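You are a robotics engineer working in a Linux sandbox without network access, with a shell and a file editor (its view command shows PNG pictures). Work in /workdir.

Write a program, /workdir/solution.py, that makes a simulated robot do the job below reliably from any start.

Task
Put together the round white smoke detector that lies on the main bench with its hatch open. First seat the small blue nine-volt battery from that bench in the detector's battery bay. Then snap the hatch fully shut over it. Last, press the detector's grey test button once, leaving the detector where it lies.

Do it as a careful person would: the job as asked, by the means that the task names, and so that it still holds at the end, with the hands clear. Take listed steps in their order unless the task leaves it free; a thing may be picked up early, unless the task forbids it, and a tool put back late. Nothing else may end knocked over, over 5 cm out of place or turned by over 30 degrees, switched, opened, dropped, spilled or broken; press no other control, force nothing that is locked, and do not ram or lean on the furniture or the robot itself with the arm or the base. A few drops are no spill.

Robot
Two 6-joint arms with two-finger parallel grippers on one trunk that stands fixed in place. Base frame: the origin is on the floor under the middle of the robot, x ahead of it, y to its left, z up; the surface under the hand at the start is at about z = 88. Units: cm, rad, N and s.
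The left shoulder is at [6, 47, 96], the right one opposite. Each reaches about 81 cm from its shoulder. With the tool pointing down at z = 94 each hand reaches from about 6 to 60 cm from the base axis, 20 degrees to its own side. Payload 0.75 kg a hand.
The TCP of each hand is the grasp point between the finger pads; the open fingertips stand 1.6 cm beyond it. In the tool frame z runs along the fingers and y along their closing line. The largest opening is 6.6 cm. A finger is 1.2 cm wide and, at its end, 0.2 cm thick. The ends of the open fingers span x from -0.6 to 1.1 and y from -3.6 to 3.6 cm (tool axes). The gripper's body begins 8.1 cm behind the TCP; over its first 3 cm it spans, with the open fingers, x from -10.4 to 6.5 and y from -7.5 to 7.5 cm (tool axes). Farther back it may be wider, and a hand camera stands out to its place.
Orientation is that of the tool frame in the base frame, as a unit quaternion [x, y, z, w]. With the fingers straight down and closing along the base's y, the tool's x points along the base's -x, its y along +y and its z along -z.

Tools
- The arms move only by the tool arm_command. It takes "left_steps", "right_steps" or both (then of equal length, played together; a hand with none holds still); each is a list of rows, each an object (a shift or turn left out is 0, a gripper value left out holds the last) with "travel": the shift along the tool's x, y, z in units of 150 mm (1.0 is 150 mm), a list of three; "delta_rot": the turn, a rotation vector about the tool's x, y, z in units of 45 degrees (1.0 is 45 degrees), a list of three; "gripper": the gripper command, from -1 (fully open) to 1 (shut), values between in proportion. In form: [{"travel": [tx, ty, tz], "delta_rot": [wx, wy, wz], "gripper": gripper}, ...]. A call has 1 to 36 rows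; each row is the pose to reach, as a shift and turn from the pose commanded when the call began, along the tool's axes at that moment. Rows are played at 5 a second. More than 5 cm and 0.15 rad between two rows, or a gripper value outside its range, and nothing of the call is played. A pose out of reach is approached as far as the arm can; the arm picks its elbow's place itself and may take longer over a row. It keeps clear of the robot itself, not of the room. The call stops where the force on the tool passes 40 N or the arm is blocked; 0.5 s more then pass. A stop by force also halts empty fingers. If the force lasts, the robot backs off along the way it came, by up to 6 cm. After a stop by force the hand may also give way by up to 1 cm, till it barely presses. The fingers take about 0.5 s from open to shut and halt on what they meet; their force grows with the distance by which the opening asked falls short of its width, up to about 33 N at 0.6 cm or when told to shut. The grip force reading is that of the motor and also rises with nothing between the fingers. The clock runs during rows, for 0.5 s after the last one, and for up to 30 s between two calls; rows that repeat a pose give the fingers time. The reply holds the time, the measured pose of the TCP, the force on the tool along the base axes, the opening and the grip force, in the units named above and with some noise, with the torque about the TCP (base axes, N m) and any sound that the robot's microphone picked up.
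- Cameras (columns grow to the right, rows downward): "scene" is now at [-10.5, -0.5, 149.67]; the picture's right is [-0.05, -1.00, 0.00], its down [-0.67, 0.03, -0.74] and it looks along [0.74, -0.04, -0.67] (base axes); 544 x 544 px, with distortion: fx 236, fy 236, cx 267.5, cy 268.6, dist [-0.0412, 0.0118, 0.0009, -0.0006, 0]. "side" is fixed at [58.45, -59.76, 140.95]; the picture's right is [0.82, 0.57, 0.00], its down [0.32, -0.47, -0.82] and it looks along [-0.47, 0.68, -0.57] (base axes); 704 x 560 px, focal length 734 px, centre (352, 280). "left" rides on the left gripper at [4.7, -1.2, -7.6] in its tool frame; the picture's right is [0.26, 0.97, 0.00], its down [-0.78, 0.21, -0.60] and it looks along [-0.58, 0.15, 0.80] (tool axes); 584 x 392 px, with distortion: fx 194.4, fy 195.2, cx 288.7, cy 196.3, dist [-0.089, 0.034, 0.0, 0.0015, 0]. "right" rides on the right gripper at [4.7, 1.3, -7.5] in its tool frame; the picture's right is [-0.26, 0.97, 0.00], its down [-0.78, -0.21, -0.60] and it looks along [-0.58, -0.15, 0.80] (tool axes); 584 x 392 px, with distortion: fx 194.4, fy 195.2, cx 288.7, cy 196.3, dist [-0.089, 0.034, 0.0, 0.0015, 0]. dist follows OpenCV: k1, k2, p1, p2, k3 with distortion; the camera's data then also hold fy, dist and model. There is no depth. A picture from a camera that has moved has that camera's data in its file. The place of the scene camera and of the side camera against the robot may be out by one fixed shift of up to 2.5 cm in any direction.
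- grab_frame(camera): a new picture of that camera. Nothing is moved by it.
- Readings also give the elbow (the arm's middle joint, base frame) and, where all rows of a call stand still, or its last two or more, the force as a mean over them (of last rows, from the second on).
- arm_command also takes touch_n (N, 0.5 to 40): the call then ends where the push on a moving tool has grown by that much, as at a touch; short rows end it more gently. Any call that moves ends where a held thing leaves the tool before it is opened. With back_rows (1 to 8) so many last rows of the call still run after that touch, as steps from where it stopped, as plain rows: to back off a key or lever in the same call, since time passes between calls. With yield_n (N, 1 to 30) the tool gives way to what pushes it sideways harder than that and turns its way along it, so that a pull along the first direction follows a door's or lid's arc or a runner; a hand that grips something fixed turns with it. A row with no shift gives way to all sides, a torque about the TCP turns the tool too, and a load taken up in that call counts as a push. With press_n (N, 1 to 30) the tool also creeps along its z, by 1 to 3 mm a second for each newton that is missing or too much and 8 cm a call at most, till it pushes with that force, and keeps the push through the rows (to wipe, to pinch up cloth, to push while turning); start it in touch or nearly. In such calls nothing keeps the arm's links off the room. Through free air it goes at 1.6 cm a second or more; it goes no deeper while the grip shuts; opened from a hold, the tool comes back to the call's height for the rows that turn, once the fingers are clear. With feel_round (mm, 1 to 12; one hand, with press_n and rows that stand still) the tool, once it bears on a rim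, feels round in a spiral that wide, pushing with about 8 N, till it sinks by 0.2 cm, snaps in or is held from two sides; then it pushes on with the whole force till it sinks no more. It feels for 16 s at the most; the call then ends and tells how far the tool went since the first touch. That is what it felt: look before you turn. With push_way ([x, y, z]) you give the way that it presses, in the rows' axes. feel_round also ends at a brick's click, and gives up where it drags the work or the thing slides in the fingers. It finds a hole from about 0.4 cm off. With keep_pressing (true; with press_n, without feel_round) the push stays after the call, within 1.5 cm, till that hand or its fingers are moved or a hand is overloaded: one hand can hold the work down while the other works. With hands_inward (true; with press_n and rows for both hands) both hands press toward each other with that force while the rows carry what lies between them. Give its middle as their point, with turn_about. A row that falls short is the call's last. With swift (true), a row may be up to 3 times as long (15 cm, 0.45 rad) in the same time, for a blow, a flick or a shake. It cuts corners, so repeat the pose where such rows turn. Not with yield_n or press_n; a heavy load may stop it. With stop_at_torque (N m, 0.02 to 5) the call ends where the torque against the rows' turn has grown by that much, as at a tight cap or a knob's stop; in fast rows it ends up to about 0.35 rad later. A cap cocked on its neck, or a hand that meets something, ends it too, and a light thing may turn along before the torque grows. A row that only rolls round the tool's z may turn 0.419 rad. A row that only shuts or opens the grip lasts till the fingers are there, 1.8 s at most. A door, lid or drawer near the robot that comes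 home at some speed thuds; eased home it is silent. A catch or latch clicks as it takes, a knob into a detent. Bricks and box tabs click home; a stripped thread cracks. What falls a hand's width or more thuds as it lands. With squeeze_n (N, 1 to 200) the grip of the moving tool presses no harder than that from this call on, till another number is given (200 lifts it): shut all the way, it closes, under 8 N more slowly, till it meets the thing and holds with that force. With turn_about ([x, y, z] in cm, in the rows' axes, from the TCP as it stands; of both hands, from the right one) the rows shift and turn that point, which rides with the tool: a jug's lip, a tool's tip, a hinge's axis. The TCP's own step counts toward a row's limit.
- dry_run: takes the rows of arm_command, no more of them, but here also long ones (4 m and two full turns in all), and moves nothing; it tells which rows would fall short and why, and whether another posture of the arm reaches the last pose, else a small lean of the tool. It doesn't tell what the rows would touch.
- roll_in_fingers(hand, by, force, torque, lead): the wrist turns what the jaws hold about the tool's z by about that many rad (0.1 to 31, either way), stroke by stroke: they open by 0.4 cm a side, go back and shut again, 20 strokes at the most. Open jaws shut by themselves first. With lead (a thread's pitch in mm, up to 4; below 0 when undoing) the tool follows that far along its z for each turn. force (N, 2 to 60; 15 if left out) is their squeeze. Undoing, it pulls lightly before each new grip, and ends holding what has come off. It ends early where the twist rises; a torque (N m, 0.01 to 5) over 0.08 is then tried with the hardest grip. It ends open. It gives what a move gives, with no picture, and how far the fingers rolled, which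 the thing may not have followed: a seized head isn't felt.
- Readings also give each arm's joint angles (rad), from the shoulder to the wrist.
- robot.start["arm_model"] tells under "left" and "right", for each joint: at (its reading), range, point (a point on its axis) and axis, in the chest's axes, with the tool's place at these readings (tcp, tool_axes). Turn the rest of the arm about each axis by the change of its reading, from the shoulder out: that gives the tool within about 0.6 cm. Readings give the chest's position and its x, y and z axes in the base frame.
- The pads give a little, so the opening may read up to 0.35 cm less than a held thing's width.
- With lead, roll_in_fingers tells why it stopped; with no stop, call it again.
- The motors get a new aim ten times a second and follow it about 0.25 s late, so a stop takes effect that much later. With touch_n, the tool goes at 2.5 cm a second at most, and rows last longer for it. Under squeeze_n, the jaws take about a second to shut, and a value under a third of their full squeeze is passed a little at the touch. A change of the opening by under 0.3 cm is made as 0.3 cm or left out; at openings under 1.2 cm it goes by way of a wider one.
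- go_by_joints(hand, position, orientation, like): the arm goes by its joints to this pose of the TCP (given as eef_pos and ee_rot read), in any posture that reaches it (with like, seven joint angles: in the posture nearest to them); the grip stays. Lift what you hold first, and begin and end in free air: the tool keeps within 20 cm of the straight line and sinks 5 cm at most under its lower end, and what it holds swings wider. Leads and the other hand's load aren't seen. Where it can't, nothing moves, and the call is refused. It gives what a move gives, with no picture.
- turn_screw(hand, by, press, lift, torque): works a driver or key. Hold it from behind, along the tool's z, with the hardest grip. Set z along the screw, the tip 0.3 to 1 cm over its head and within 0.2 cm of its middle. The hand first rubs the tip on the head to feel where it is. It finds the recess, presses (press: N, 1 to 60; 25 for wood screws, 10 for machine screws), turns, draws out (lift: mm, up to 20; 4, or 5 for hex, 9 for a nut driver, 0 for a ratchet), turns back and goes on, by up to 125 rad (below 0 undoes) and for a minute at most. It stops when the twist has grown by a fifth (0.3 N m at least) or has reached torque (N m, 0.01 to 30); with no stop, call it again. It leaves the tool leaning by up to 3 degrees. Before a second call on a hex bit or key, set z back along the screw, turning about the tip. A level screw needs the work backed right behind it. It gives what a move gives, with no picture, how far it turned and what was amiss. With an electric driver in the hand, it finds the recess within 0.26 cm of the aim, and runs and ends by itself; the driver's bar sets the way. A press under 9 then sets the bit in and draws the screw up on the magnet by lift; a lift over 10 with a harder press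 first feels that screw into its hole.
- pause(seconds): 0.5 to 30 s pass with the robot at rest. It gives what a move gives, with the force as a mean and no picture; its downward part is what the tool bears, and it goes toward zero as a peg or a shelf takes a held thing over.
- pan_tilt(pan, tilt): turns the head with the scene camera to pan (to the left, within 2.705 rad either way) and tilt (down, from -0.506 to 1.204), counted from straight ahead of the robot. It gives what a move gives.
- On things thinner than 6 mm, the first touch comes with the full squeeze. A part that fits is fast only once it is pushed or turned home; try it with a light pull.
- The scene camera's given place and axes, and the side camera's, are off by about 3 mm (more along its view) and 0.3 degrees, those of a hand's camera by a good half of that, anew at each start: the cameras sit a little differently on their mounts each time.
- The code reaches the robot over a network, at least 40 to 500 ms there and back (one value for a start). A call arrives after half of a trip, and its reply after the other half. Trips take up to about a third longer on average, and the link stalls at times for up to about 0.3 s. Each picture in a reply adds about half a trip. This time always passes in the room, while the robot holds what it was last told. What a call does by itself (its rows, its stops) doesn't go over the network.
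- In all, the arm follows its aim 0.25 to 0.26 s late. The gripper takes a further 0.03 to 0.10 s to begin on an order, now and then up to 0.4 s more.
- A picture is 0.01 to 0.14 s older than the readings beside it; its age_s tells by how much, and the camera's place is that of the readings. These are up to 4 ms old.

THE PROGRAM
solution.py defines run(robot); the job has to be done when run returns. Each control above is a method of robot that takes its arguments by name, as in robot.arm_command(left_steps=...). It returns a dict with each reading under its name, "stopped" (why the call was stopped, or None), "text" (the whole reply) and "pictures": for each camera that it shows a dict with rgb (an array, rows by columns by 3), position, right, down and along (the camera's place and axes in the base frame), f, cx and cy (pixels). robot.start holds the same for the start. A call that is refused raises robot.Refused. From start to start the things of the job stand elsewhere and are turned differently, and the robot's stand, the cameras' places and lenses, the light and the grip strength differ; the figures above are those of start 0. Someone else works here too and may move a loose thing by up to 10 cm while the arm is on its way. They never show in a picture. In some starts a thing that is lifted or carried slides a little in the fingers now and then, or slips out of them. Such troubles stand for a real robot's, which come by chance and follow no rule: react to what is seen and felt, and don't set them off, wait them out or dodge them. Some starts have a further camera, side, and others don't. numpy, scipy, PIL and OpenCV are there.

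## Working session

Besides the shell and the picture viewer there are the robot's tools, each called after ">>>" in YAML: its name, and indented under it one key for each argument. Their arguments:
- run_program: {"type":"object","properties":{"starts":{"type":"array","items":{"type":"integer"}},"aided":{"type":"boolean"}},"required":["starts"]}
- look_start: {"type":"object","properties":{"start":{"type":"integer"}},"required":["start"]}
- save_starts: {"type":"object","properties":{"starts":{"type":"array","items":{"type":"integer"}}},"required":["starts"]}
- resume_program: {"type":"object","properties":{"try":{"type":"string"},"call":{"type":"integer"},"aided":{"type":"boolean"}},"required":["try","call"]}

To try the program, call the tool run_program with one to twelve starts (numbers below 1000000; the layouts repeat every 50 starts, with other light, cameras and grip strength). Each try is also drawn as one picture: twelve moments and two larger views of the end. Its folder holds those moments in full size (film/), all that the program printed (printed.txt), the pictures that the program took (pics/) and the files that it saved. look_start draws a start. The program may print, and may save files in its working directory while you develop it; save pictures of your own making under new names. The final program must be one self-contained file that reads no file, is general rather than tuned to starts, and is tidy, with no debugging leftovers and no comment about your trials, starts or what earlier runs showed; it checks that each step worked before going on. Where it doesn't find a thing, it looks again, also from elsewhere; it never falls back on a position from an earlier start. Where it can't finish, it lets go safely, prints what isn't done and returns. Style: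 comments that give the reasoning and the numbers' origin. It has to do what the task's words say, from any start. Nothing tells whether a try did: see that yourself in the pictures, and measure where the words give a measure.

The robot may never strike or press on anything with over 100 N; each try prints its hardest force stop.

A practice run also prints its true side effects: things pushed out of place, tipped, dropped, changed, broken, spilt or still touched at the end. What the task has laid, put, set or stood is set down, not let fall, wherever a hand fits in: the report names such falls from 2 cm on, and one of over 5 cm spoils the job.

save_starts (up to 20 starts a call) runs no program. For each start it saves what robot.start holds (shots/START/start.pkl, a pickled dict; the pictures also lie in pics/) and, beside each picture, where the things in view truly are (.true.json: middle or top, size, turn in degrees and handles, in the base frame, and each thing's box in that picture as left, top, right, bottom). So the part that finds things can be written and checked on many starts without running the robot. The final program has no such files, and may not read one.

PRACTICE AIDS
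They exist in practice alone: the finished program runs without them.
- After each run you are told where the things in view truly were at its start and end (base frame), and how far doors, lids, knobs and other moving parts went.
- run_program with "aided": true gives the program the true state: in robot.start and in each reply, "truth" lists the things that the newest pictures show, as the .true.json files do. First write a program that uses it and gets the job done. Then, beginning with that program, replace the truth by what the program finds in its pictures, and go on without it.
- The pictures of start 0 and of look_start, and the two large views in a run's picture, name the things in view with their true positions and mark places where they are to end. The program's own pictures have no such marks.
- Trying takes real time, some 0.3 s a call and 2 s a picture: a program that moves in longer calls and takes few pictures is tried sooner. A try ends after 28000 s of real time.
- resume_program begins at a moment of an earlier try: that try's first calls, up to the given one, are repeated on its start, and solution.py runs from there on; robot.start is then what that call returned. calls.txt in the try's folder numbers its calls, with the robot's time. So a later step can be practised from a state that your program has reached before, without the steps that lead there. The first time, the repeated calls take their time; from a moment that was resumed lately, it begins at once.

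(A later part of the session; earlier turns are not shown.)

```bash
cd /workdir && ls -la . src dev && cat src/10_geometry.py src/20_vision.py
```

```text
.:
total 100
drwxr-xr-x  9 agent agent  4096 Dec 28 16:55 .
drwxr-xr-x 22 root  root   4096 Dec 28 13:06 ..
drwxr-xr-x  2 agent agent  4096 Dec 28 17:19 dev
drwxr-xr-x  2 agent agent  4096 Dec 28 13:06 pics
drwxr-xr-x 25 agent agent  4096 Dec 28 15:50 runs
drwxr-xr-x 42 agent agent  4096 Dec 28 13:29 shots
-rw-r--r--  1 agent agent 62233 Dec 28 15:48 solution.py
drwxr-xr-x  2 agent agent  4096 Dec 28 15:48 src
drwxr-xr-x  2 agent agent  4096 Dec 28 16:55 src_v1
drwxr-xr-x  3 agent agent  4096 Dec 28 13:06 start0

dev:
total 275444
drwxr-xr-x 2 agent agent      4096 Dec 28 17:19 .
drwxr-xr-x 9 agent agent      4096 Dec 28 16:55 ..
-rw-r--r-- 1 agent agent       861 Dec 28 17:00 P.pkl
-rw-r--r-- 1 agent agent    541525 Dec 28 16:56 R1.pkl
-rw-r--r-- 1 agent agent    927455 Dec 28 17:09 R2.pkl
-rw-r--r-- 1 agent agent    274376 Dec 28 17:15 R3.pkl
-rw-r--r-- 1 agent agent       770 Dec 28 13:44 TT.pkl
-rw-r--r-- 1 agent agent     22570 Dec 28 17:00 Ts.pkl
-rw-r--r-- 1 agent agent   1421894 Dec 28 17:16 a.png
-rw-r--r-- 1 agent agent   2485250 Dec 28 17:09 b.png
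-rw-r--r-- 1 agent agent      3349 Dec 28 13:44 ba.py
-rw-r--r-- 1 agent agent      4044 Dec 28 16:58 ba2.py
-rw-r--r-- 1 agent agent      2079 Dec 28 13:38 base0.py
-rwxr-xr-x 1 agent agent       179 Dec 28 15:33 build.sh
-rw-r--r-- 1 agent agent   1752018 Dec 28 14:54 c.png
-rw-r--r-- 1 agent agent      1191 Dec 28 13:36 crops.py
-rw-r--r-- 1 agent agent      2375 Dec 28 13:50 geo.py
-rw-r--r-- 1 agent agent      1600 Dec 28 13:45 kin.py
-rw-r--r-- 1 agent agent       931 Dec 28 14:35 lag.py
-rw-r--r-- 1 agent agent      4638 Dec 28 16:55 lib.py
-rw-r--r-- 1 agent agent       738 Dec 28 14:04 logger.py
-rw-r--r-- 1 agent agent      1025 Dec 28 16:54 mkset.py
-rwxr-xr-x 1 agent agent       334 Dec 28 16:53 pl.sh
-rw-r--r-- 1 agent agent 274406122 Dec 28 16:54 set1.pkl
-rw-r--r-- 1 agent agent       954 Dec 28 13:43 sheet.py
-rw-r--r-- 1 agent agent       856 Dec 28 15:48 show.py
-rw-r--r-- 1 agent agent      1225 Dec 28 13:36 summ.py
-rw-r--r-- 1 agent agent      1116 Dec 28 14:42 t10.py
-rw-r--r-- 1 agent agent      1449 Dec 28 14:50 t11.py
-rw-r--r-- 1 agent agent      1199 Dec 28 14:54 t12.py
-rw-r--r-- 1 agent agent      2406 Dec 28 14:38 t8.py
-rw-r--r-- 1 agent agent       533 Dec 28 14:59 v1.py
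-rw-r--r-- 1 agent agent      1696 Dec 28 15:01 v2.py
-rw-r--r-- 1 agent agent      1197 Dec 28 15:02 v3.py
-rw-r--r-- 1 agent agent      2813 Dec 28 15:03 v4.py
-rw-r--r-- 1 agent agent      2023 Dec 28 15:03 v5.py
-rw-r--r-- 1 agent agent      4929 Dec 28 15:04 v6.py
-rw-r--r-- 1 agent agent      1151 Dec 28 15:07 v7.py
-rw-r--r-- 1 agent agent       584 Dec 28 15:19 w1.py
-rw-r--r-- 1 agent agent      1295 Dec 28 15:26 w2.py
-rw-r--r-- 1 agent agent      1537 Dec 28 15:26 w3.py
-rw-r--r-- 1 agent agent      1234 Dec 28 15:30 w4.py
-rw-r--r-- 1 agent agent      1447 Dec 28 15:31 w5.py
-rw-r--r-- 1 agent agent      3466 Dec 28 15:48 wrap.py
-rw-r--r-- 1 agent agent      1626 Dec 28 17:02 x1.py
-rw-r--r-- 1 agent agent       527 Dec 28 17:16 x10.py
-rw-r--r-- 1 agent agent       802 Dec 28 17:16 x11.py
-rw-r--r-- 1 agent agent       468 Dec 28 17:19 x12.py
-rw-r--r-- 1 agent agent       738 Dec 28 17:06 x2.py
-rw-r--r-- 1 agent agent       590 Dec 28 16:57 x3.py
-rw-r--r-- 1 agent agent      1494 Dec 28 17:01 x4.py
-rw-r--r-- 1 agent agent      1336 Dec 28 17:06 x5.py
-rw-r--r-- 1 agent agent      1362 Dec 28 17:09 x6.py
-rw-r--r-- 1 agent agent      1092 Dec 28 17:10 x7.py
-rw-r--r-- 1 agent agent      3108 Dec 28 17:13 x8.py
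-rw-r--r-- 1 agent agent       468 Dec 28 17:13 x9.py

src:
total 76
drwxr-xr-x 2 agent agent  4096 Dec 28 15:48 .
drwxr-xr-x 9 agent agent  4096 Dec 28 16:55 ..
-rw-r--r-- 1 agent agent  3640 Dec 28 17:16 10_geometry.py
-rw-r--r-- 1 agent agent  9145 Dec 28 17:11 20_vision.py
-rw-r--r-- 1 agent agent  6743 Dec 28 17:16 25_shapes.py
-rw-r--r-- 1 agent agent  7965 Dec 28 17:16 27_search.py
-rw-r--r-- 1 agent agent 11436 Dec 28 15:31 30_arm.py
-rw-r--r-- 1 agent agent 23122 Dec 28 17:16 40_job.py
import contextlib
import copy
import functools
import itertools

import cv2
import numpy as np
from scipy.spatial import ConvexHull
from scipy.spatial.transform import Rotation as Rot

inv = np.linalg.inv
norm = np.linalg.norm
UP = np.array([0.0, 0.0, 1.0])


class Trouble(Exception):
    """A step did not work out; the text says what was seen or felt."""


# ---------------------------------------------------------------------------
# Poses are 4 x 4 matrices, in cm.
# ---------------------------------------------------------------------------

def pose(position=(0, 0, 0), rotvec=(0, 0, 0)):
    T = np.eye(4)
    T[:3, :3] = Rot.from_rotvec(rotvec).as_matrix()
    T[:3, 3] = position
    return T


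def flat(x, y, z, yaw=0.0):
    """A level pose."""
    return pose((x, y, z), (0, 0, yaw))


def shifted(T, by):
    return pose(by) @ T


def apply(T, points):
    return np.asarray(points, float) @ T[:3, :3].T + T[:3, 3]


def rotvec_of(T):
    return Rot.from_matrix(T[:3, :3]).as_rotvec()


def yaw_of(T):
    return np.arctan2(T[1, 0], T[0, 0])


def lean_of(T):
    """Degrees between a pose's z and the vertical."""
    return np.degrees(np.arccos(np.clip(T[2, 2], -1, 1)))


def levelled(T, z):
    return flat(T[0, 3], T[1, 3], z, yaw_of(T))


def differs(A, B, cm, degrees):
    """Whether two poses are farther apart than that."""
    return norm(A[:3, 3] - B[:3, 3]) > cm or np.degrees(norm(rotvec_of(inv(A) @ B))) > degrees


def unit(v):
    return v / np.maximum(norm(v, axis=-1, keepdims=True), 1e-9)


def wrapped(angle):
    return (angle + np.pi) % (2 * np.pi) - np.pi


def circle(x, y, z, radius, count=24):
    angles = np.linspace(0, 2 * np.pi, count + 1)
    return np.column_stack([x + radius * np.cos(angles), y + radius * np.sin(angles), np.full(count + 1, z)])


def box(xs, ys, zs):
    return np.array([(x, y, z) for x in xs for y in ys for z in zs], float)


def rounded(xs, ys, zs, radius):
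    """The corners of a box with rounded edges."""
    core = box(*[(low + radius, high - radius) for low, high in (xs, ys, zs)])
    return (core[:, None] + radius * unit(box(*[(-1, 0, 1)] * 3))).reshape(-1, 3)


class Solid:
    """A convex body."""

    def __init__(self, corners, planes=None):
        self.corners = corners
        self.planes = np.unique(ConvexHull(corners).equations.round(6), axis=0) if planes is None else planes

    def moved(self, T):
        return Solid(apply(T, self.corners), self.planes @ inv(T))

    def distance(self, points):
        """How far points lie outside it, at the least."""
        return (points @ self.planes[:, :3].T + self.planes[:, 3]).max(-1)

    def outline(self, eye):
        """Its closed silhouette, anticlockwise as seen from eye."""
        rays = self.corners - eye
        along = unit(rays.mean(0))
        across = unit(np.cross(along, (0.6, 0.8, 0.01)))
        seen = rays @ np.column_stack([across, np.cross(across, along)]) / (rays @ along)[:, None]
        order = ConvexHull(seen).vertices
        return self.corners[np.r_[order, order[0]]]

    def hides(self, points, eye):
        """Which points lie behind it, by more than the 0.25 cm that its own edges may."""
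        rays = points - eye
        rate = rays @ self.planes[:, :3].T
        cut = -(self.planes @ np.r_[eye, 1]) / np.where(np.abs(rate) < 1e-9, 1e-9, rate)
        enter, leave = np.where(rate < 0, cut, 0).max(1), np.where(rate < 0, 1, cut).min(1)
        return enter < np.minimum(leave, 1 - 0.25 / norm(rays, axis=1))


def hidden(points, eye, solids):
    return np.any([np.zeros(len(points), bool)] + [solid.hides(points, eye) for solid in solids], axis=0)


# ---------------------------------------------------------------------------
# Seeing: the edges of a shape are laid over a picture and pulled onto the
# picture's edges. As the shape's size is known, that also gives its distance.
# ---------------------------------------------------------------------------

# Kinds of edge, as weights on four measures taken across it in log brightness: grey step,
# its size, step towards blue, and ridge. They are scaled so that a clear edge scores 1.
# 'Inside' is the left of an edge's direction, as the camera sees it.
DARK_INSIDE = (-12, 0, 0, 0)
BLACK_INSIDE = (-3, 0, 0, 0)
BLUE_INSIDE = (0, 0, 8, 0)
WHITE_INSIDE = (0, 0, 20, 0)
ANY_EDGE = (0, 10, 10, 0)
DARK_LINE = (0, 0, 0, -16)
BRIGHT_LINE = (0, 0, 0, 30)


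def edges(path, kind, width=0.0, step=0.3):
    """Samples along a line of points: rows of place, direction, kind and line width."""
    path, rows = np.asarray(path, float), []
    for a, b in zip(path, path[1:]):
        count = round(norm(b - a) / step)
        rows += [np.r_[a + (b - a) * (i + 0.5) / count, unit(b - a), kind, width] for i in range(count)]
    return np.reshape(rows, (-1, 11))


def camera_pose(picture):
    axes = np.column_stack([picture['right'], picture['down'], picture['along']])
    return pose(picture['position'], Rot.from_matrix(axes).as_rotvec())


class View:
    """A picture taken from the pose T, with the solids known to stand in its way."""

    def __init__(self, picture, T, solids=()):
        self.T, self.eye, self.solids = T, T[:3, 3], list(solids)
        self.focal = np.array([picture['f'], picture.get('fy', picture['f'])])
        self.centre = np.array([picture['cx'], picture['cy']])
        self.dist = np.array(picture.get('dist', np.zeros(5)), float)
        self.size = np.array(picture['rgb'].shape[1::-1])
        # In log brightness, a shadow or a colour cast leaves the steps as they are.
        light = np.log(cv2.GaussianBlur(picture['rgb'].astype(np.float32), (0, 0), 0.6) + 20)
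        self.layers = np.dstack([light.mean(2), light[..., 2] - light[..., 0]])

    def behind(self, solids, T):
        """The same view, with these solids at the pose T in its way as well."""
        view = copy.copy(self)
        view.solids = self.solids + [solid.moved(T) for solid in solids]
        return view

    def pixels(self, points):
        local = (points - self.eye) @ self.T[:3, :3]
        x, y = np.moveaxis(np.clip(local[..., :2] / np.maximum(local[..., 2:], 0.1), -3, 3), -1, 0)
        k1, k2, p1, p2, k3 = self.dist
        r = x * x + y * y
        radial = 1 + r * (k1 + r * (k2 + r * k3))
        bent = np.stack([x * radial + 2 * p1 * x * y + p2 * (r + 2 * x * x),
                         y * radial + 2 * p2 * x * y + p1 * (r + 2 * y * y)], -1)
        return bent * self.focal + self.centre

    def on_plane(self, pixels, z):
        """Where the rays through these pixels meet the level z."""
        bent = ((pixels - self.centre) / self.focal).reshape(-1, 1, 2)
        rays = np.insert(cv2.undistortPoints(bent, np.eye(3), self.dist)[:, 0], 2, 1, axis=1) @ self.T[:3, :3].T
        return self.eye + rays * ((z - self.eye[2]) / np.minimum(rays[:, 2], -1e-3))[:, None]

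    def shows(self, points):
        pixels = self.pixels(points)
        inside = ((pixels > 4) & (pixels < self.size - 5)).all(-1)
        return inside & ~hidden(points, self.eye, self.solids)

    def colours(self, pixels):
        """Greyness and blueness at a two-dimensional array of pixels."""
        return cv2.remap(self.layers, pixels.astype(np.float32), None, cv2.INTER_LINEAR,
                         borderMode=cv2.BORDER_REPLICATE)

    def project(self, T, marks):
        """The marks' places in the room, and their places, directions and normals in the picture."""
        points, ways = apply(T, marks[:, :3]), marks[:, 3:6] @ T[:3, :3].T
        at = self.pixels(points)
        along = unit(self.pixels(points + 0.02 * ways) - at)
        return points, at, along, along[:, ::-1] * (1, -1)

    def match(self, T, marks, reach):
        """For each mark: its normal in the picture, where its edge is, and how clear that is."""
        points, at, along, normal = self.project(T, marks)
        half = np.maximum(marks[:, 10] * self.focal[0] / norm(points - self.eye, axis=1), 1.3)
        offsets = np.arange(-reach - 0.5, reach + 0.6, 0.5)

        def profile(side):
            line = at[:, None] + normal[:, None] * (offsets + side * half[:, None])[..., None]
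            return np.mean([self.colours(line + k * along[:, None]) for k in (-1, 0, 1)], axis=0)

        outside, middle, inside = profile(-1), profile(0), profile(1)
        step, ridge = inside - outside, middle - (inside + outside) / 2
        measures = np.stack([step[..., 0], np.abs(step[..., 0]), step[..., 1], ridge[..., 0]], -1)
        response = np.einsum('nsk,nk->ns', measures, marks[:, 6:10])
        before, here, after = response[:, :-2], response[:, 1:-1], response[:, 2:]
        peak = (here > before) & (here >= after)
        # An edge farther off has to be much stronger than a near one to count.
        strength = np.maximum(here, 0) * peak
        best = np.argmax(np.log1p(strength) * (1 - 0.6 * (offsets[1:-1] / reach) ** 2), axis=1)
        pick = np.arange(len(marks)), best
        bend = np.minimum((before - 2 * here + after)[pick], -1e-6)
        offset = offsets[best + 1] + 0.25 * np.clip((before - after)[pick] / bend, -1, 1)
        return normal, at + normal * offset[:, None], np.tanh(strength[pick])

    def visible(self, shape, T):
        """A shape's marks that are in sight, and not on an edge that is seen end on."""
        eye = apply(inv(T), self.eye)
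        marks = shape(eye)
        across = np.abs((unit(marks[:, :3] - eye) * marks[:, 3:6]).sum(1)) < 0.9
        return marks[across & self.shows(apply(T, marks[:, :3]))]

    def score(self, shape, T, reach=1.0):
        """The share of a shape's visible edges that the picture bears out."""
        marks = self.visible(shape, T)
        return self.match(T, marks, reach)[2].sum() / max(len(marks), 30) if len(marks) else 0.0

    def search(self, shape, T, span, count):
        """T, shifted by up to span cm to the best few places for a fit to begin at."""
        marks = shape(apply(inv(T), self.eye))
        marks = marks[marks[:, 9] == 0][::2]
        points, _, _, normal = self.project(T, marks)
        shifts = box(*[np.linspace(-span, span, 13)] * 3)
        at = self.pixels(points + shifts[:, None])
        # Colours are compared a grid step apart, so that no edge falls between two shifts.
        apart = normal * np.maximum(span / 12 * self.focal[0] / norm(points - self.eye, axis=1), 1.5)[:, None]
        step = self.colours(at + apart) - self.colours(at - apart)
        clear = np.tanh(np.maximum(step[..., 0] * marks[:, 6] + np.abs(step[..., 0]) * marks[:, 7] + step[..., 1] * marks[:, 8], 0))
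        free = self.free()
        seen = np.all([cv2.remap(free, (at + k * apart).astype(np.float32), None, cv2.INTER_NEAREST) for k in (-1, 1)], axis=0)
        votes = ((clear - 0.5) * seen).sum(1)
        best = []
        for _ in range(count):
            best.append(shifts[np.argmax(votes)])
            votes[norm(shifts - best[-1], axis=1) < span / 3] = -np.inf
        return [shifted(T, shift) for shift in best]

    def free(self):
        """Which pixels no solid covers."""
        free = np.ones(self.size[::-1], np.uint8)
        for solid in self.solids:
            outline = edges(solid.outline(self.eye), ANY_EDGE, step=0.1)[:, :3]
            cv2.fillPoly(free, [self.pixels(outline).round().astype(np.int32)], 0)
        return free

    def fit(self, shape, T, spread, reaches, expected=None):
        """Pull a shape from the pose T onto the picture, looking so many pixels far in turn.

        spread says how far the pose may be from the expected one: in cm along, and in
        degrees about, that pose's own axes.
        """
        expected = T if expected is None else expected
        stiffness = 1 / np.r_[spread[:3], np.radians(spread[3:])] ** 2
        nudges = [pose(d[:3], d[3:]) for d in 1e-4 * np.eye(6)]
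        for reach in reaches:
            marks = self.visible(shape, T)
            if len(marks) < 12:
                break
            normal, found, clear = self.match(T, marks, reach)

            def misses(T):
                return ((self.pixels(apply(T, marks[:, :3])) - found) * normal).sum(1)

            J = np.column_stack([(misses(T @ nudge) - misses(T)) / 1e-4 for nudge in nudges])
            for tolerance in np.array([1.0, 0.5, 0.3, 0.3]) * reach:
                miss, off = misses(T), inv(expected) @ T
                # Neighbouring marks err together, so each counts as good to 1 px at best.
                weight = clear ** 2 / (1 + (miss / tolerance) ** 2) ** 2 / max(1.0, reach / 3) ** 2
                step = -np.linalg.solve(J.T * weight @ J + np.diag(stiffness),
                                        J.T * weight @ miss + stiffness * np.r_[off[:3, 3], rotvec_of(off)])
                T = T @ pose(step[:3], step[3:])
        return T
```

```bash
cd /workdir && cat src/25_shapes.py src/27_search.py
```

```text
# ---------------------------------------------------------------------------
# The shapes, as measured in close-ups. Each is a function of the eye's place.
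# ---------------------------------------------------------------------------

def finger_edges(gap):
    """The three straight edges that each fingertip shows its own camera; tool frame."""
    path = np.array([(1.51, 1.71, -1.9), (0.85, 0.03, 1.6), (-0.18, 0.03, 1.6), (-1.29, 0.33, -1.4)])
    path[:, 1] += gap / 2
    return np.vstack([edges((path * (1, side, 1))[::side], BLACK_INSIDE, step=0.15) for side in (1, -1)])


@functools.cache
def finger_solids(gap):
    """Both fingers with 0.1 cm to spare; tool frame."""
    corners = np.array([(0.95, -0.07, 1.7), (0.95, 0.2, 1.7), (-0.3, -0.07, 1.7), (2.9, 0.3, -5.5),
                        (2.9, 2.6, -5.5), (2.2, 3.0, -5.5), (-3.6, 0.8, -7.1), (-3.6, 3.4, -7.1)])
    corners[:, 1] += gap / 2
    return [Solid(corners * (1, side, 1)) for side in (1, -1)]


# The gripper's body, from its data, and the camera on it; tool frame.
HAND_BODY = [Solid(box((-10.4, 6.5), (-7.5, 7.5), (-20, -8.1))), Solid(box((2, 9), (-4.5, 4.5), (-14, -6)))]

# The battery: origin in its middle, x towards the studs, z through the label.
BATTERY = np.array([4.85, 2.6, 1.7])
BATTERY_BODY = Solid(rounded((-2.45, 2.22), (-1.32, 1.32), (-0.85, 0.85), 0.17))
BATTERY_TOP = edges(box((-2.45, 2.22), (-1.32, 1.32), [0.7])[[0, 2, 3, 1, 0]], BLUE_INSIDE, step=0.15)
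BATTERY_BOX = Solid(box((-2.5, 2.5), (-1.4, 1.4), (-0.9, 0.9)))


def battery_label():
    """The middle lines of the label's strokes: '9 V' over 'ALKALINE'."""
    top, base = -0.37, -0.89
    thin = [[(x + side * 0.235, base - 0.04), (x + side * 0.05, top - 0.04)]
            for x in (-1.89, -0.28) for side in (-1, 1)]
    thin += [[(x, top), (x, base), (x + 0.34, base)] for x in (-1.49, 0.1)]
    thin += [[(x, top), (x, base)] for x in (-1.03, 0.59)]
    thin += [[(0.82, base), (0.82, top), (1.21, base), (1.21, top)],
             [(1.83, top), (1.44, top), (1.44, base), (1.83, base)]]
    bold = [circle(-0.93, 0.68, 0, 0.29, 10)[:, :2],
            [(-0.6, 0.49), (-0.65, 0.18), (-0.85, -0.02), (-1.13, 0.01)],
            [(0.15, 0.98), (0.44, 0.1)], [(0.65, 0.1), (0.93, 0.98)]]
    return np.vstack([edges(np.insert(np.array(stroke), 2, 0.86, axis=1), BRIGHT_LINE, width, 0.15)
                      for strokes, width in ((thin, 0.08), (bold, 0.14)) for stroke in strokes])


LABEL = battery_label()
# A 0.05 cm grid over the label, and where it has ink.
FACE = np.insert(np.dstack(np.meshgrid(np.arange(-2.15, 2.0, 0.05), np.arange(-1.1, 1.15, 0.05))), 2, 0.86, axis=2)
INK = (norm(FACE[:, :, None] - LABEL[:, :3], axis=-1) < 0.04 + LABEL[:, 10] / 2).any(-1).astype(np.float32)


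def battery_outline(eye):
    """The top is blue; the sides, lit only by the bench, are just dark."""
    sides = edges(BATTERY_BODY.outline(eye), BLACK_INSIDE, step=0.2)
    return np.vstack([BATTERY_TOP, sides[sides[:, 2] < 0.3]])


def battery_edges(eye):
    return np.vstack([battery_outline(eye), LABEL])


# The detector: origin under its middle, x towards the contact springs, y towards the button.
RADIUS, DECK = 7.0, 1.3                          # the round base, and the height of its top
RIM = 3.6                                        # height of the bay's walls
BAY_X, BAY_Y = (-2.45, 3.3), (-3.5, -0.5)
SEAT = flat(-0.03, -2.0, 2.05)                   # the seated battery
HINGE = np.array([0.0, 0.3, 3.7])
HATCH_OPEN = 105.0
BUTTON = np.array([-1.0, 3.0, 4.7])              # middle of its top
LAMP = np.array([-3.55, 2.85, 4.05])

HOUSING = Solid(rounded((-4.6, 4.6), (0.4, 4.7), (0, 4.0), 0.6))
KNOB = Solid(np.vstack([circle(*BUTTON[:2], z, 1.1, 16)[1:] for z in (4.0, 4.65)]))
VENT = Solid(box((-4.0, 4.0), (4.9, 5.3), (2.0, 3.23)))
WALLS = [Solid(box(xs, ys, (DECK, RIM))) for xs, ys in (
    ((-4.16, BAY_X[0]), (-4.94, 0.3)), ((BAY_X[1], 4.16), (-4.94, 0.3)),
    (BAY_X, (-4.94, BAY_Y[0])), (BAY_X, (BAY_Y[1], 0.3)))]
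# The hatch, seen from its hinge when shut.
PLATE = Solid(box((-4.19, 4.19), (-5.5, -0.06), (-0.17, -0.03)))
TAB = Solid(box((-1.46, 1.46), (-7.07, -5.44), (-0.17, 0.24)))

DISC_MARKS = edges(circle(0, 0, DECK, RADIUS, 80), WHITE_INSIDE, step=0.5)
TOP_MARKS = np.vstack(
    [edges(circle(*LAMP, 0.4, 10), BLACK_INSIDE)]
    + [edges(box(xs, ys, [3.95]), DARK_LINE, 0.1, 0.2) for xs, ys in (      # the straight strokes of 'TEST'
        ((1.53, 2.13), [3.24]), ([1.83], (2.57, 3.17)), ((3.47, 4.07), [3.24]), ([3.77], (2.57, 3.17)),
        ((2.3, 2.75), [3.24]), ([2.28], (2.62, 3.24)), ((2.3, 2.75), [2.62]))])
BAY_MARKS = np.vstack(
    [edges(box(BAY_X, BAY_Y, [RIM])[[0, 2, 3, 1, 0]], DARK_INSIDE, step=0.2),
     edges(box((-4.16, 4.16), (-4.94, 0.2), [RIM])[[1, 0, 2, 3]], ANY_EDGE, step=0.5)]
    + [edges(box(xs, ys, [RIM]), DARK_LINE, 0.08) for xs, ys in (           # seams between the walls
        ([-3.29], (-4.8, 0.1)), ([3.29], (-4.8, -3.6)), ([3.29], (-0.4, 0.1)),
        ((-3.2, -2.55), [-3.5]), ((-3.2, -2.55), [-0.5]))])


def hatch_pose(angle):
    return pose(HINGE, (-np.radians(angle), 0, 0))


def disc_edges(eye):
    return DISC_MARKS


class Detector:
    """The detector's shape with its hatch at an angle."""

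    def __init__(self, angle):
        self.angle = angle
        self.hatch = [part.moved(hatch_pose(angle)) for part in (PLATE, TAB)]
        self.solids = [HOUSING, KNOB] + WALLS + self.hatch
        # Points along its outer edges, for keeping a hand clear of it.
        ridges = [circle(0, 0, DECK, RADIUS), box((-4.16, 4.16), (-4.94, 0.3), [RIM])[[0, 1, 3, 2, 0]],
                  box((-4.4, 4.4), (0.5, 5.2), [4.2])[[0, 1, 3, 2, 0]], [BUTTON, LAMP]]
        ridges += [part.corners[[1, 5, 7, 3, 1]] for part in self.hatch]
        self.points = np.vstack([edges(ridge, ANY_EDGE, step=1.0)[:, :3] for ridge in ridges])

    def unhidden(self, eye, *marks):
        marks = np.vstack(marks)
        return marks[~hidden(marks[:, :3], eye, self.solids)]

    def disc_edges(self, eye):
        return self.unhidden(eye, DISC_MARKS)

    def hatch_edges(self, eye):
        marks = self.unhidden(eye, *[edges(part.outline(eye), ANY_EDGE) for part in self.hatch])
        # Along the hinge, white meets white.
        return marks[norm(marks[:, 1:3] - HINGE[1:], axis=1) > 0.4]

    def body_edges(self, eye):
        """The fixed edges that tell how it is turned."""
        bay = [BAY_MARKS] if self.angle > 45 else []
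        return self.unhidden(eye, TOP_MARKS, edges(KNOB.outline(eye), ANY_EDGE),
                             edges(VENT.outline(eye), BLACK_INSIDE), *bay)

    def edges(self, eye):
        return np.vstack([self.disc_edges(eye), self.body_edges(eye), self.hatch_edges(eye)])


# ---------------------------------------------------------------------------
# Finding the things in a picture
# ---------------------------------------------------------------------------

BENCH = 88.0
CELL = 0.5


def bench_map(view, z):
    """The arms' part of the bench, seen from above: each cell's place and colours."""
    x, y = np.meshgrid(np.arange(5, 80, CELL), np.arange(-70, 70, CELL))
    places = np.dstack([x, y, np.full_like(x, z)])
    colours = view.colours(view.pixels(places))
    colours[~view.shows(places.reshape(-1, 3)).reshape(x.shape)] = np.nan
    return places, colours


def spot_discs(view):
    """Poses, best first, where the inside of a 14 cm circle is whiter than the wood round it."""
    places, colours = bench_map(view, BENCH + DECK)
    # The arms and the robot's stand are far darker than wood or white, and say nothing.
    blue = np.where(colours[..., 0] > np.nanpercentile(colours[..., 0], 90) - 0.7, colours[..., 1], np.nan)
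    votes = np.zeros(blue.shape, np.float32)
    for way in circle(0, 0, 0, 1, 32)[1:, 1::-1]:
        inner, outer = (np.roll(blue, -np.rint(way * radius / CELL).astype(int), (0, 1))
                        for radius in (RADIUS - 1.0, RADIUS + 1.2))
        votes += np.nan_to_num(np.tanh((inner - outer) / 0.07)) / 32
    votes = cv2.GaussianBlur(votes, (0, 0), 1.0)
    peaks = (votes == cv2.dilate(votes, np.ones((15, 15)))) & (votes > 0.33)
    # The corner of a white board gets votes too, but has no round edge.
    discs = [view.fit(disc_edges, pose(place - DECK * UP), (1.5, 1.5, 0.7, 1.5, 1.5, 0.1), (5, 3, 2))
             for place in places[peaks][np.argsort(-votes[peaks])][:10]]
    scored = sorted(((view.score(disc_edges, T), T) for T in discs), key=lambda item: -item[0])
    return [T for score, T in scored if score > 0.45]


def fit_detector(view, shape, guesses):
    """The best fit from these poses, or None. Right poses score 0.7 to 0.95."""
    fits = []
    for guess in guesses:
        T = view.fit(shape.edges, guess, (1, 1, 1, 3, 3, 4), (9, 6, 4, 2, 2))
        # The base's edge tells the distance, and the parts on it the turn.
        if min(view.score(shape.disc_edges, T), view.score(shape.body_edges, T)) > 0.55:
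            fits.append((view.score(shape.edges, T), T))
    score, T = max(fits, key=lambda fit: fit[0], default=(0, None))
    return T if score > 0.62 and len(view.visible(shape.edges, T)) > 100 else None


def follow_detector(view, shape, guess):
    """The detector's pose within 3 cm of a guess, or None."""
    return fit_detector(view, shape, [guess] + view.search(shape.edges, guess, 3.0, 4))


def find_detector(view, shape):
    """The detector's pose, wherever and however it lies in the picture, or None."""
    for disc in spot_discs(view)[:2]:
        turns = [disc @ flat(0, 0, 0, yaw) for yaw in np.radians(np.arange(0, 360, 5))]
        turns.sort(key=lambda T: -view.score(shape.body_edges, T, 2.0))
        found = fit_detector(view, shape, turns[:6])
        if found is not None:
            return found
    return None


def spot_batteries(view, z):
    """Level poses, likeliest first, of patches of about the battery's size at height z."""
    _, colours = bench_map(view, BENCH)
    wood = np.nanmedian(colours[colours[..., 0] > np.nanpercentile(colours[..., 0], 50)], axis=0)
    grey, blue = np.moveaxis(view.layers - wood, -1, 0)
    # Glare can bleach the top till it is only as blue as white is; the sides stay dark.
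    odd = (blue + 0.2 * np.maximum(-grey, 0)) * view.free()
    found = []
    for level in (0.45, 0.3, 0.18, 0.11):
        mask = cv2.morphologyEx((odd > level).astype(np.uint8), cv2.MORPH_CLOSE, np.ones((3, 3)))
        for contour in cv2.findContours(mask, cv2.RETR_LIST, cv2.CHAIN_APPROX_NONE)[0]:
            if len(contour) < 12 or cv2.contourArea(contour, True) > 0:
                continue
            border = view.on_plane(contour[:, 0].astype(float), z)
            (x, y), sides, angle = cv2.minAreaRect(border[:, :2].astype(np.float32))
            if 1.3 < min(sides) < 6 and 3 < max(sides) < 9 and 5 < x < 80 and abs(y) < 70:
                T = flat(x, y, z, np.radians(angle + 90 * (sides[1] > sides[0])))
                if all(differs(T, other, 0.5, 15) for _, other in found):
                    found.append((view.score(battery_outline, view.fit(battery_outline, T, (1, 1, .5, 2, 2, 20), (4, 3, 2))), T))
    return [T for score, T in sorted(found, key=lambda item: -item[0])]


def label_match(view, T):
    """How well the label's print correlates with the picture: under 0.3 if it is the wrong way round."""
    points = apply(T, FACE)
    seen = view.shows(points.reshape(-1, 3)).reshape(INK.shape)
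    if seen.mean() < 0.3 or apply(inv(T), view.eye)[2] < 2:
        return 0.0

    def blurred(image, size):
        return cv2.GaussianBlur(image * seen, (0, 0), size) / (cv2.GaussianBlur(np.float32(seen), (0, 0), size) + 1e-3)

    def detail(image, floor):
        # What has the size of a stroke, with its contrast evened out; that leaves glare out.
        strokes = blurred(image, 2) - blurred(image, 5)
        strokes = (strokes / (np.sqrt(blurred(strokes ** 2, 10)) + floor))[seen]
        return unit(strokes - strokes.mean())

    return detail(view.colours(view.pixels(points))[..., 0], 0.003) @ detail(INK, 0.1)


def fit_battery(view, guesses, span, spread=(1, 1, 1, 6, 6, 10)):
    """The best fit within span cm of these poses, and its scores for outline and label."""
    fits = []
    for guess in guesses:
        for start in [guess] + view.search(battery_outline, guess, span, 3):
            T = view.fit(battery_outline, start, spread, (6, 4, 2))
            T = view.fit(battery_edges, T, spread, (2, 2, 1.5), start)
            whole = len(view.visible(battery_outline, T)) > 60
            fits.append((T, view.score(battery_outline, T) * whole, label_match(view, T)))
    return max(fits, key=lambda fit: fit[1] + fit[2])


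def follow_battery(view, guesses, span):
    """The battery's pose near one of the guesses, or None. Its outline will do, should the label glare."""
    T, outline, label = fit_battery(view, guesses, span)
    return T if outline > 0.72 or (outline > 0.35 and label > 0.42) else None


def find_battery(view, z):
    """The battery's pose, wherever it lies in the picture near the height z, or None."""
    for patch in spot_batteries(view, z)[:3]:
        T, outline, label = fit_battery(view, [patch, patch @ flat(0, 0, 0, np.pi)], 1.5)
        if outline > 0.35 and label > 0.42:
            return T
    return None


def hatch_angle(view, T):
    """The angle, in degrees, at which the hatch's outline fits the picture best."""
    def score(angle, reach):
        return view.score(Detector(angle).hatch_edges, T, reach)

    coarse = max(np.arange(0, HATCH_OPEN + 1, 5), key=lambda angle: score(angle, 2.0))
    return max(np.clip(coarse + np.arange(-4, 5), 0, HATCH_OPEN), key=lambda angle: score(angle, 1.0))


class Bench:
    """Where a picture shows bare wood."""

    def __init__(self, view):
        self.places, colours = bench_map(view, BENCH)
        grey, blue = np.moveaxis(colours, -1, 0)
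        lit = grey > np.nanpercentile(grey, 90) - 0.6
        # Wood is what most lit cells look like; white things are bluer by 0.08 or more.
        near = lit & (self.places[..., 0] < 50)
        bare = lit & (np.abs(blue - np.median(blue[near]) + 0.025) < 0.075)
        # The median filter takes out knots and seams; the bench is the largest piece left.
        _, pieces = cv2.connectedComponents(cv2.medianBlur(bare.astype(np.uint8), 5))
        bare = np.uint8(pieces == 1 + np.argmax(np.bincount(pieces.ravel(), minlength=2)[1:]))
        self.room = cv2.distanceTransform(np.pad(bare, 1), cv2.DIST_L2, 5)[1:-1, 1:-1] * CELL

    def spots(self, room):
        """Places, 3 cm apart, with so many cm of bare wood all round."""
        return self.places[::6, ::6][self.room[::6, ::6] >= room]
```

```bash
cd /workdir && cat src/30_arm.py
```

```text
# ---------------------------------------------------------------------------
# The arms
# ---------------------------------------------------------------------------

OPEN = 6.6                            # largest finger opening
TIP = np.array([0.3, 0.0, 1.6])       # middle of the fingertips' end edges, tool frame
JOINTS = [0, 1, 3, 4, 5, 6]           # the third of the seven readings is no joint
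WRIST = 20.0                          # from the TCP back to the wrist's centre

# Friction makes a joint stand still till its command is this far ahead (rad), and the
# servos yield this much to a torque (rad per N m); both from sweeps of each joint.
PLAY = np.array([2.0, 17.0, 7.0, 2.0, 4.0, 2.5]) * 1e-3
YIELD = np.array([4.0, 6.7, 3.2, 0.0, 7.0, 0.0]) * 1e-3
IDLE_TORQUE = np.array([0.0, 0.73, 0.0, 0.0, 0.0, 0.0])


def pointing(tip, yaw, tilt=0.0, roll=0.0):
    """The tool's pose with its fingertips at tip and its x (the camera's side) towards yaw.

    With tilt the fingers lean towards that side, which lengthens the reach that way
    and brings the camera over the fingertips; roll leans them across it. In degrees.
    """
    yaw, tilt, roll = np.radians([yaw, tilt, roll])
    T = flat(*tip, yaw) @ pose(rotvec=(np.pi, 0, 0))
    return T @ pose(rotvec=(0, tilt, 0)) @ pose(rotvec=(roll, 0, 0)) @ pose(-TIP)


class Link:
    """The robot, with its latest readings and a count of the clicks it has heard."""

    def __init__(self, robot):
        self.robot, self.reading, self.clicks = robot, robot.start, 0
        self.model = robot.start['arm_model']

    def call(self, name, **arguments):
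        try:
            reply = getattr(self.robot, name)(**arguments)
        except self.robot.Refused as refusal:
            raise Trouble(f'{name} was refused: {refusal}') from refusal
        if 'clock' in reply:
            self.reading = reply
        self.clicks += 'click' in str(reply.get('heard'))
        return reply

    def picture(self, camera):
        return self.call('grab_frame', camera=camera)['pictures'][camera]


class Arm:
    """Kinematics and moves of one arm. Poses are 'as read' from the motors."""

    def __init__(self, link, name):
        self.link, self.name = link, name
        model = link.model[name]
        chest = np.eye(4)
        chest[:3, :3] = np.transpose(link.reading['chest axes'])
        chest[:3, 3] = link.reading['chest position']
        self.zero = np.array(model['at'])[JOINTS]
        self.limits = np.array(model['range'])[JOINTS].T
        self.points = apply(chest, np.array(model['point'])[JOINTS])
        self.axes = unit(np.array(model['axis'])[JOINTS] @ chest[:3, :3].T)
        self.tool = chest @ pose(model['tcp'], Rot.from_matrix(np.transpose(model['tool_axes'])).as_rotvec())
        self.shoulder, elbow, wrist = self.points[[1, 2, 4]]
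        self.upper, self.lower = norm(elbow - self.shoulder), norm(wrist - elbow)
        self.handed = -np.sign(self.axes[5] @ self.tool[:3, 2])     # the wrists count their roll opposite ways
        self.lead = np.zeros(6)       # how far each joint's command is ahead of the joint

    def get(self, key):
        return self.link.reading[f'{self.name}_{key}']

    def pose(self):
        return pose(self.get('eef_pos'), Rot.from_quat(self.get('ee_rot')).as_rotvec())

    def gap(self):
        return self.get('finger_gap')

    def joints(self):
        # The tool's pose is read more finely than the joint angles are.
        return self.solve(self.pose(), np.array(self.get('joint angles'))[JOINTS])

    def forward(self, q):
        """The tool's pose and the Jacobian at joint angles q."""
        T, axes, points = np.eye(4), [], []
        turns = Rot.from_rotvec(self.axes * (q - self.zero)[:, None]).as_matrix()
        for axis, point, R in zip(self.axes, self.points, turns):
            axes.append(T[:3, :3] @ axis)
            points.append(apply(T, point))
            link = np.eye(4)
            link[:3, :3], link[:3, 3] = R, point - R @ point
            T = T @ link
        T = T @ self.tool
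        return T, np.vstack([np.cross(axes, T[:3, 3] - points).T, np.transpose(axes)])

    def solve(self, T, q):
        """Joint angles near q that bring the tool to T, or as near as they can."""
        weight = np.array([1, 1, 1, WRIST, WRIST, WRIST])
        for _ in range(40):
            at, jacobian = self.forward(q)
            error = np.r_[T[:3, 3] - at[:3, 3], rotvec_of(T @ inv(at))] * weight
            if norm(error) < 2e-3:
                break
            A = jacobian * weight[:, None]
            step = np.linalg.solve(A.T @ A + 0.3 * np.eye(6), A.T @ error)
            q = q + step * min(1.0, 0.5 / np.abs(step).max())
            q[:5] = np.clip(q[:5], *self.limits[:, :5])
        return q

    def bends(self, T):
        """With the tool at T, elbow up: the cm left to stretch, and the wrist's pitch and roll."""
        out = T[:3, 3] - WRIST * T[:3, 2] - self.shoulder
        span, way = norm(out), unit(out)
        along = min((span ** 2 + self.upper ** 2 - self.lower ** 2) / (2 * span), self.upper)
        forearm = unit(out - along * way - np.sqrt(self.upper ** 2 - along ** 2) * unit(UP - way[2] * way))
        x, y, z = forearm @ T[:3, :3]
        return self.upper + self.lower - span, np.arccos(np.clip(z, -1, 1)), np.arctan2(-y, -x) * self.handed

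    def ease(self, T):
        """How far T is inside the arm's limits, in cm; a wrist angle counts by the hand's length."""
        slack, pitch, roll = self.bends(T)
        # A wrist that is nearly straight would have to spin for small turns of the tool.
        return min(slack, WRIST * min(self.limits[1, 4] - pitch, pitch - 0.3, self.limits[1, 5] - abs(roll)))

    def within_reach(self, T, slack=2.0):
        """T, drawn in towards the shoulder as far as need be."""
        out = T[:3, 3] - WRIST * T[:3, 2] - self.shoulder
        most = np.sqrt(max((self.upper + self.lower - slack) ** 2 - out[2] ** 2, 0))
        return shifted(T, -unit(out * (1, 1, 0)) * max(norm(out[:2]) - most, 0))

    def line(self, q0, target, speed, arch=0.0):
        """Joint angles, row by row, from q0 along a straight or arched line of the TCP to target."""
        here = self.forward(q0)[0]
        if norm(rotvec_of(inv(here) @ target)) < 0.4 and norm(target[:3, 3] - here[:3, 3]) < 15:
            q1 = self.solve(target, q0)
        else:
            # The wrist may have to roll the long way round, as it can't pass its stop.
            q1 = self.solve(target, np.r_[self.zero[:5], self.bends(target)[2]])
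            q1[5] = wrapped(q1[5])
        q1[5] = np.clip(q1[5], *self.limits[:, 5])
        way = self.forward(q1)[0][:3, 3] - here[:3, 3]
        # Five rows a second, of which none may turn by more than 0.15 rad.
        turn = abs((q1 - q0)[5]) + np.abs(q1 - q0)[[0, 3]].sum() + abs((q1 - q0)[[1, 2, 4]].sum())
        count = int(np.ceil(max((norm(way) + 2 * arch) * 5 / speed, turn / 0.12, 1)))
        path = []
        for s in np.arange(1, count) / count:
            q = q0 + s * (q1 - q0)
            T = self.forward(q)[0]
            T[:3, 3] = here[:3, 3] + s * way + arch * min(1, 4 * s, 4 - 4 * s) * UP
            path.append(self.solve(self.within_reach(T, 0.3), q))
        return path + [q1]

    def feel_lead(self):
        """Each joint's lead from the force reading, which is that of the motors' torques."""
        T, jacobian = self.forward(self.joints())
        jacobian[:3] += np.cross(jacobian[3:].T, -WRIST * T[:3, 2]).T
        force = self.link.reading.get(f'{self.name}_mean force', self.get('ft_force'))
        torque = jacobian.T @ np.r_[np.array(force) / 100, self.get('ft_torque')]
        return (IDLE_TORQUE - torque) * YIELD

    def follow(self, path, gap=None, **options):
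        """Play a joint path, with each command leading its joint by the joint's play.

        Returns why it was stopped, or None.
        """
        lead = self.lead.copy()
        poses = [self.forward(path[0] + lead)[0]]
        for before, q in zip(path, path[1:]):
            lead = np.where(np.abs(q - before) > 5e-4, PLAY * np.sign(q - before), lead)
            last = poses[-1]
            step = inv(last) @ self.forward(q + lead)[0]
            # A row may take 5 cm and 0.15 rad at the most.
            parts = int(max(norm(step[:3, 3]) / 4.5, norm(rotvec_of(step)) / 0.14)) + 1
            poses += [last @ pose(step[:3, 3] * s, rotvec_of(step) * s)
                      for s in np.arange(1, parts + 1) / parts]
        self.lead[3:] = lead[3:]
        for first in range(0, len(poses) - 1, 34):
            origin = inv(poses[first])
            rows = [self.row(origin @ T, gap) for T in poses[first + 1:first + 35]]
            # Repeating the last row lets the arm arrive and gives a mean of the force.
            stopped = self.send(rows + rows[-1:] * 2, **options)
            if stopped:
                return stopped
        return None

    def send(self, rows, **options):
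        reply = self.link.call('arm_command', **{f'{self.name}_steps': rows}, **options)
        self.lead[:3] = self.feel_lead()[:3]
        return reply['stopped']

    @staticmethod
    def row(step, gap=None):
        row = {'travel': (step[:3, 3] / 15).tolist(),
               'delta_rot': (rotvec_of(step) / (np.pi / 4)).tolist()}
        if gap is not None:
            row['gripper'] = float(np.clip(1 - 2 * gap / OPEN, -1, 1))
        return row

    def move(self, *targets, speed, gap=None, **options):
        """Go through these poses at speed (cm/s). Returns why it was stopped, or None."""
        path = [self.joints()]
        for target in targets:
            path += self.line(path[-1], target, speed)
        return self.follow(path, gap, **options)

    def lift(self, height, gap=None):
        return self.move(shifted(self.pose(), height * UP), speed=6, gap=gap)

    def grip(self, gap):
        self.send([self.row(np.eye(4), gap)] * 3)


class Hand(Arm):
    """An arm with its camera."""

    def __init__(self, link, name):
        super().__init__(link, name)
        # The camera sits a little off its given place; the fingertips in its picture tell how.
        picture = link.picture(name)
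        self.mount = inv(self.pose()) @ camera_pose(picture)
        view, marks = View(picture, self.mount), finger_edges(self.gap())
        T = view.fit(lambda eye: marks, np.eye(4), (0.3, 0.3, 0.3, 0.2, 0.2, 0.2), (14, 8, 4, 2, 2))
        if view.score(lambda eye: marks, T) > 0.7:
            self.mount = inv(T) @ self.mount

    def view(self):
        T = self.pose()
        return View(self.link.picture(self.name), T @ self.mount).behind(finger_solids(self.gap()), T)

    def vantages(self, place, height):
        """Poses, best first, with the fingertips at height and place in sight between them."""
        sight, roll = unit(TIP - self.mount[:3, 3]), self.bends(self.pose())[2]
        options = []
        for yaw, tilt in itertools.product(range(0, 360, 30), (25, 10, -5, -20)):
            T = pointing(place, yaw, tilt)
            ray = T[:3, :3] @ sight
            T = shifted(T, ray * (height - place[2]) / ray[2])
            if self.ease(T) > 2:
                # A steep view is the nearer and clearer one; rolling the wrist takes time.
                options.append((3 * np.arccos(-ray[2]) + abs(self.bends(T)[2] - roll), T))
        return [T for _, T in sorted(options, key=lambda option: option[0])]
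```

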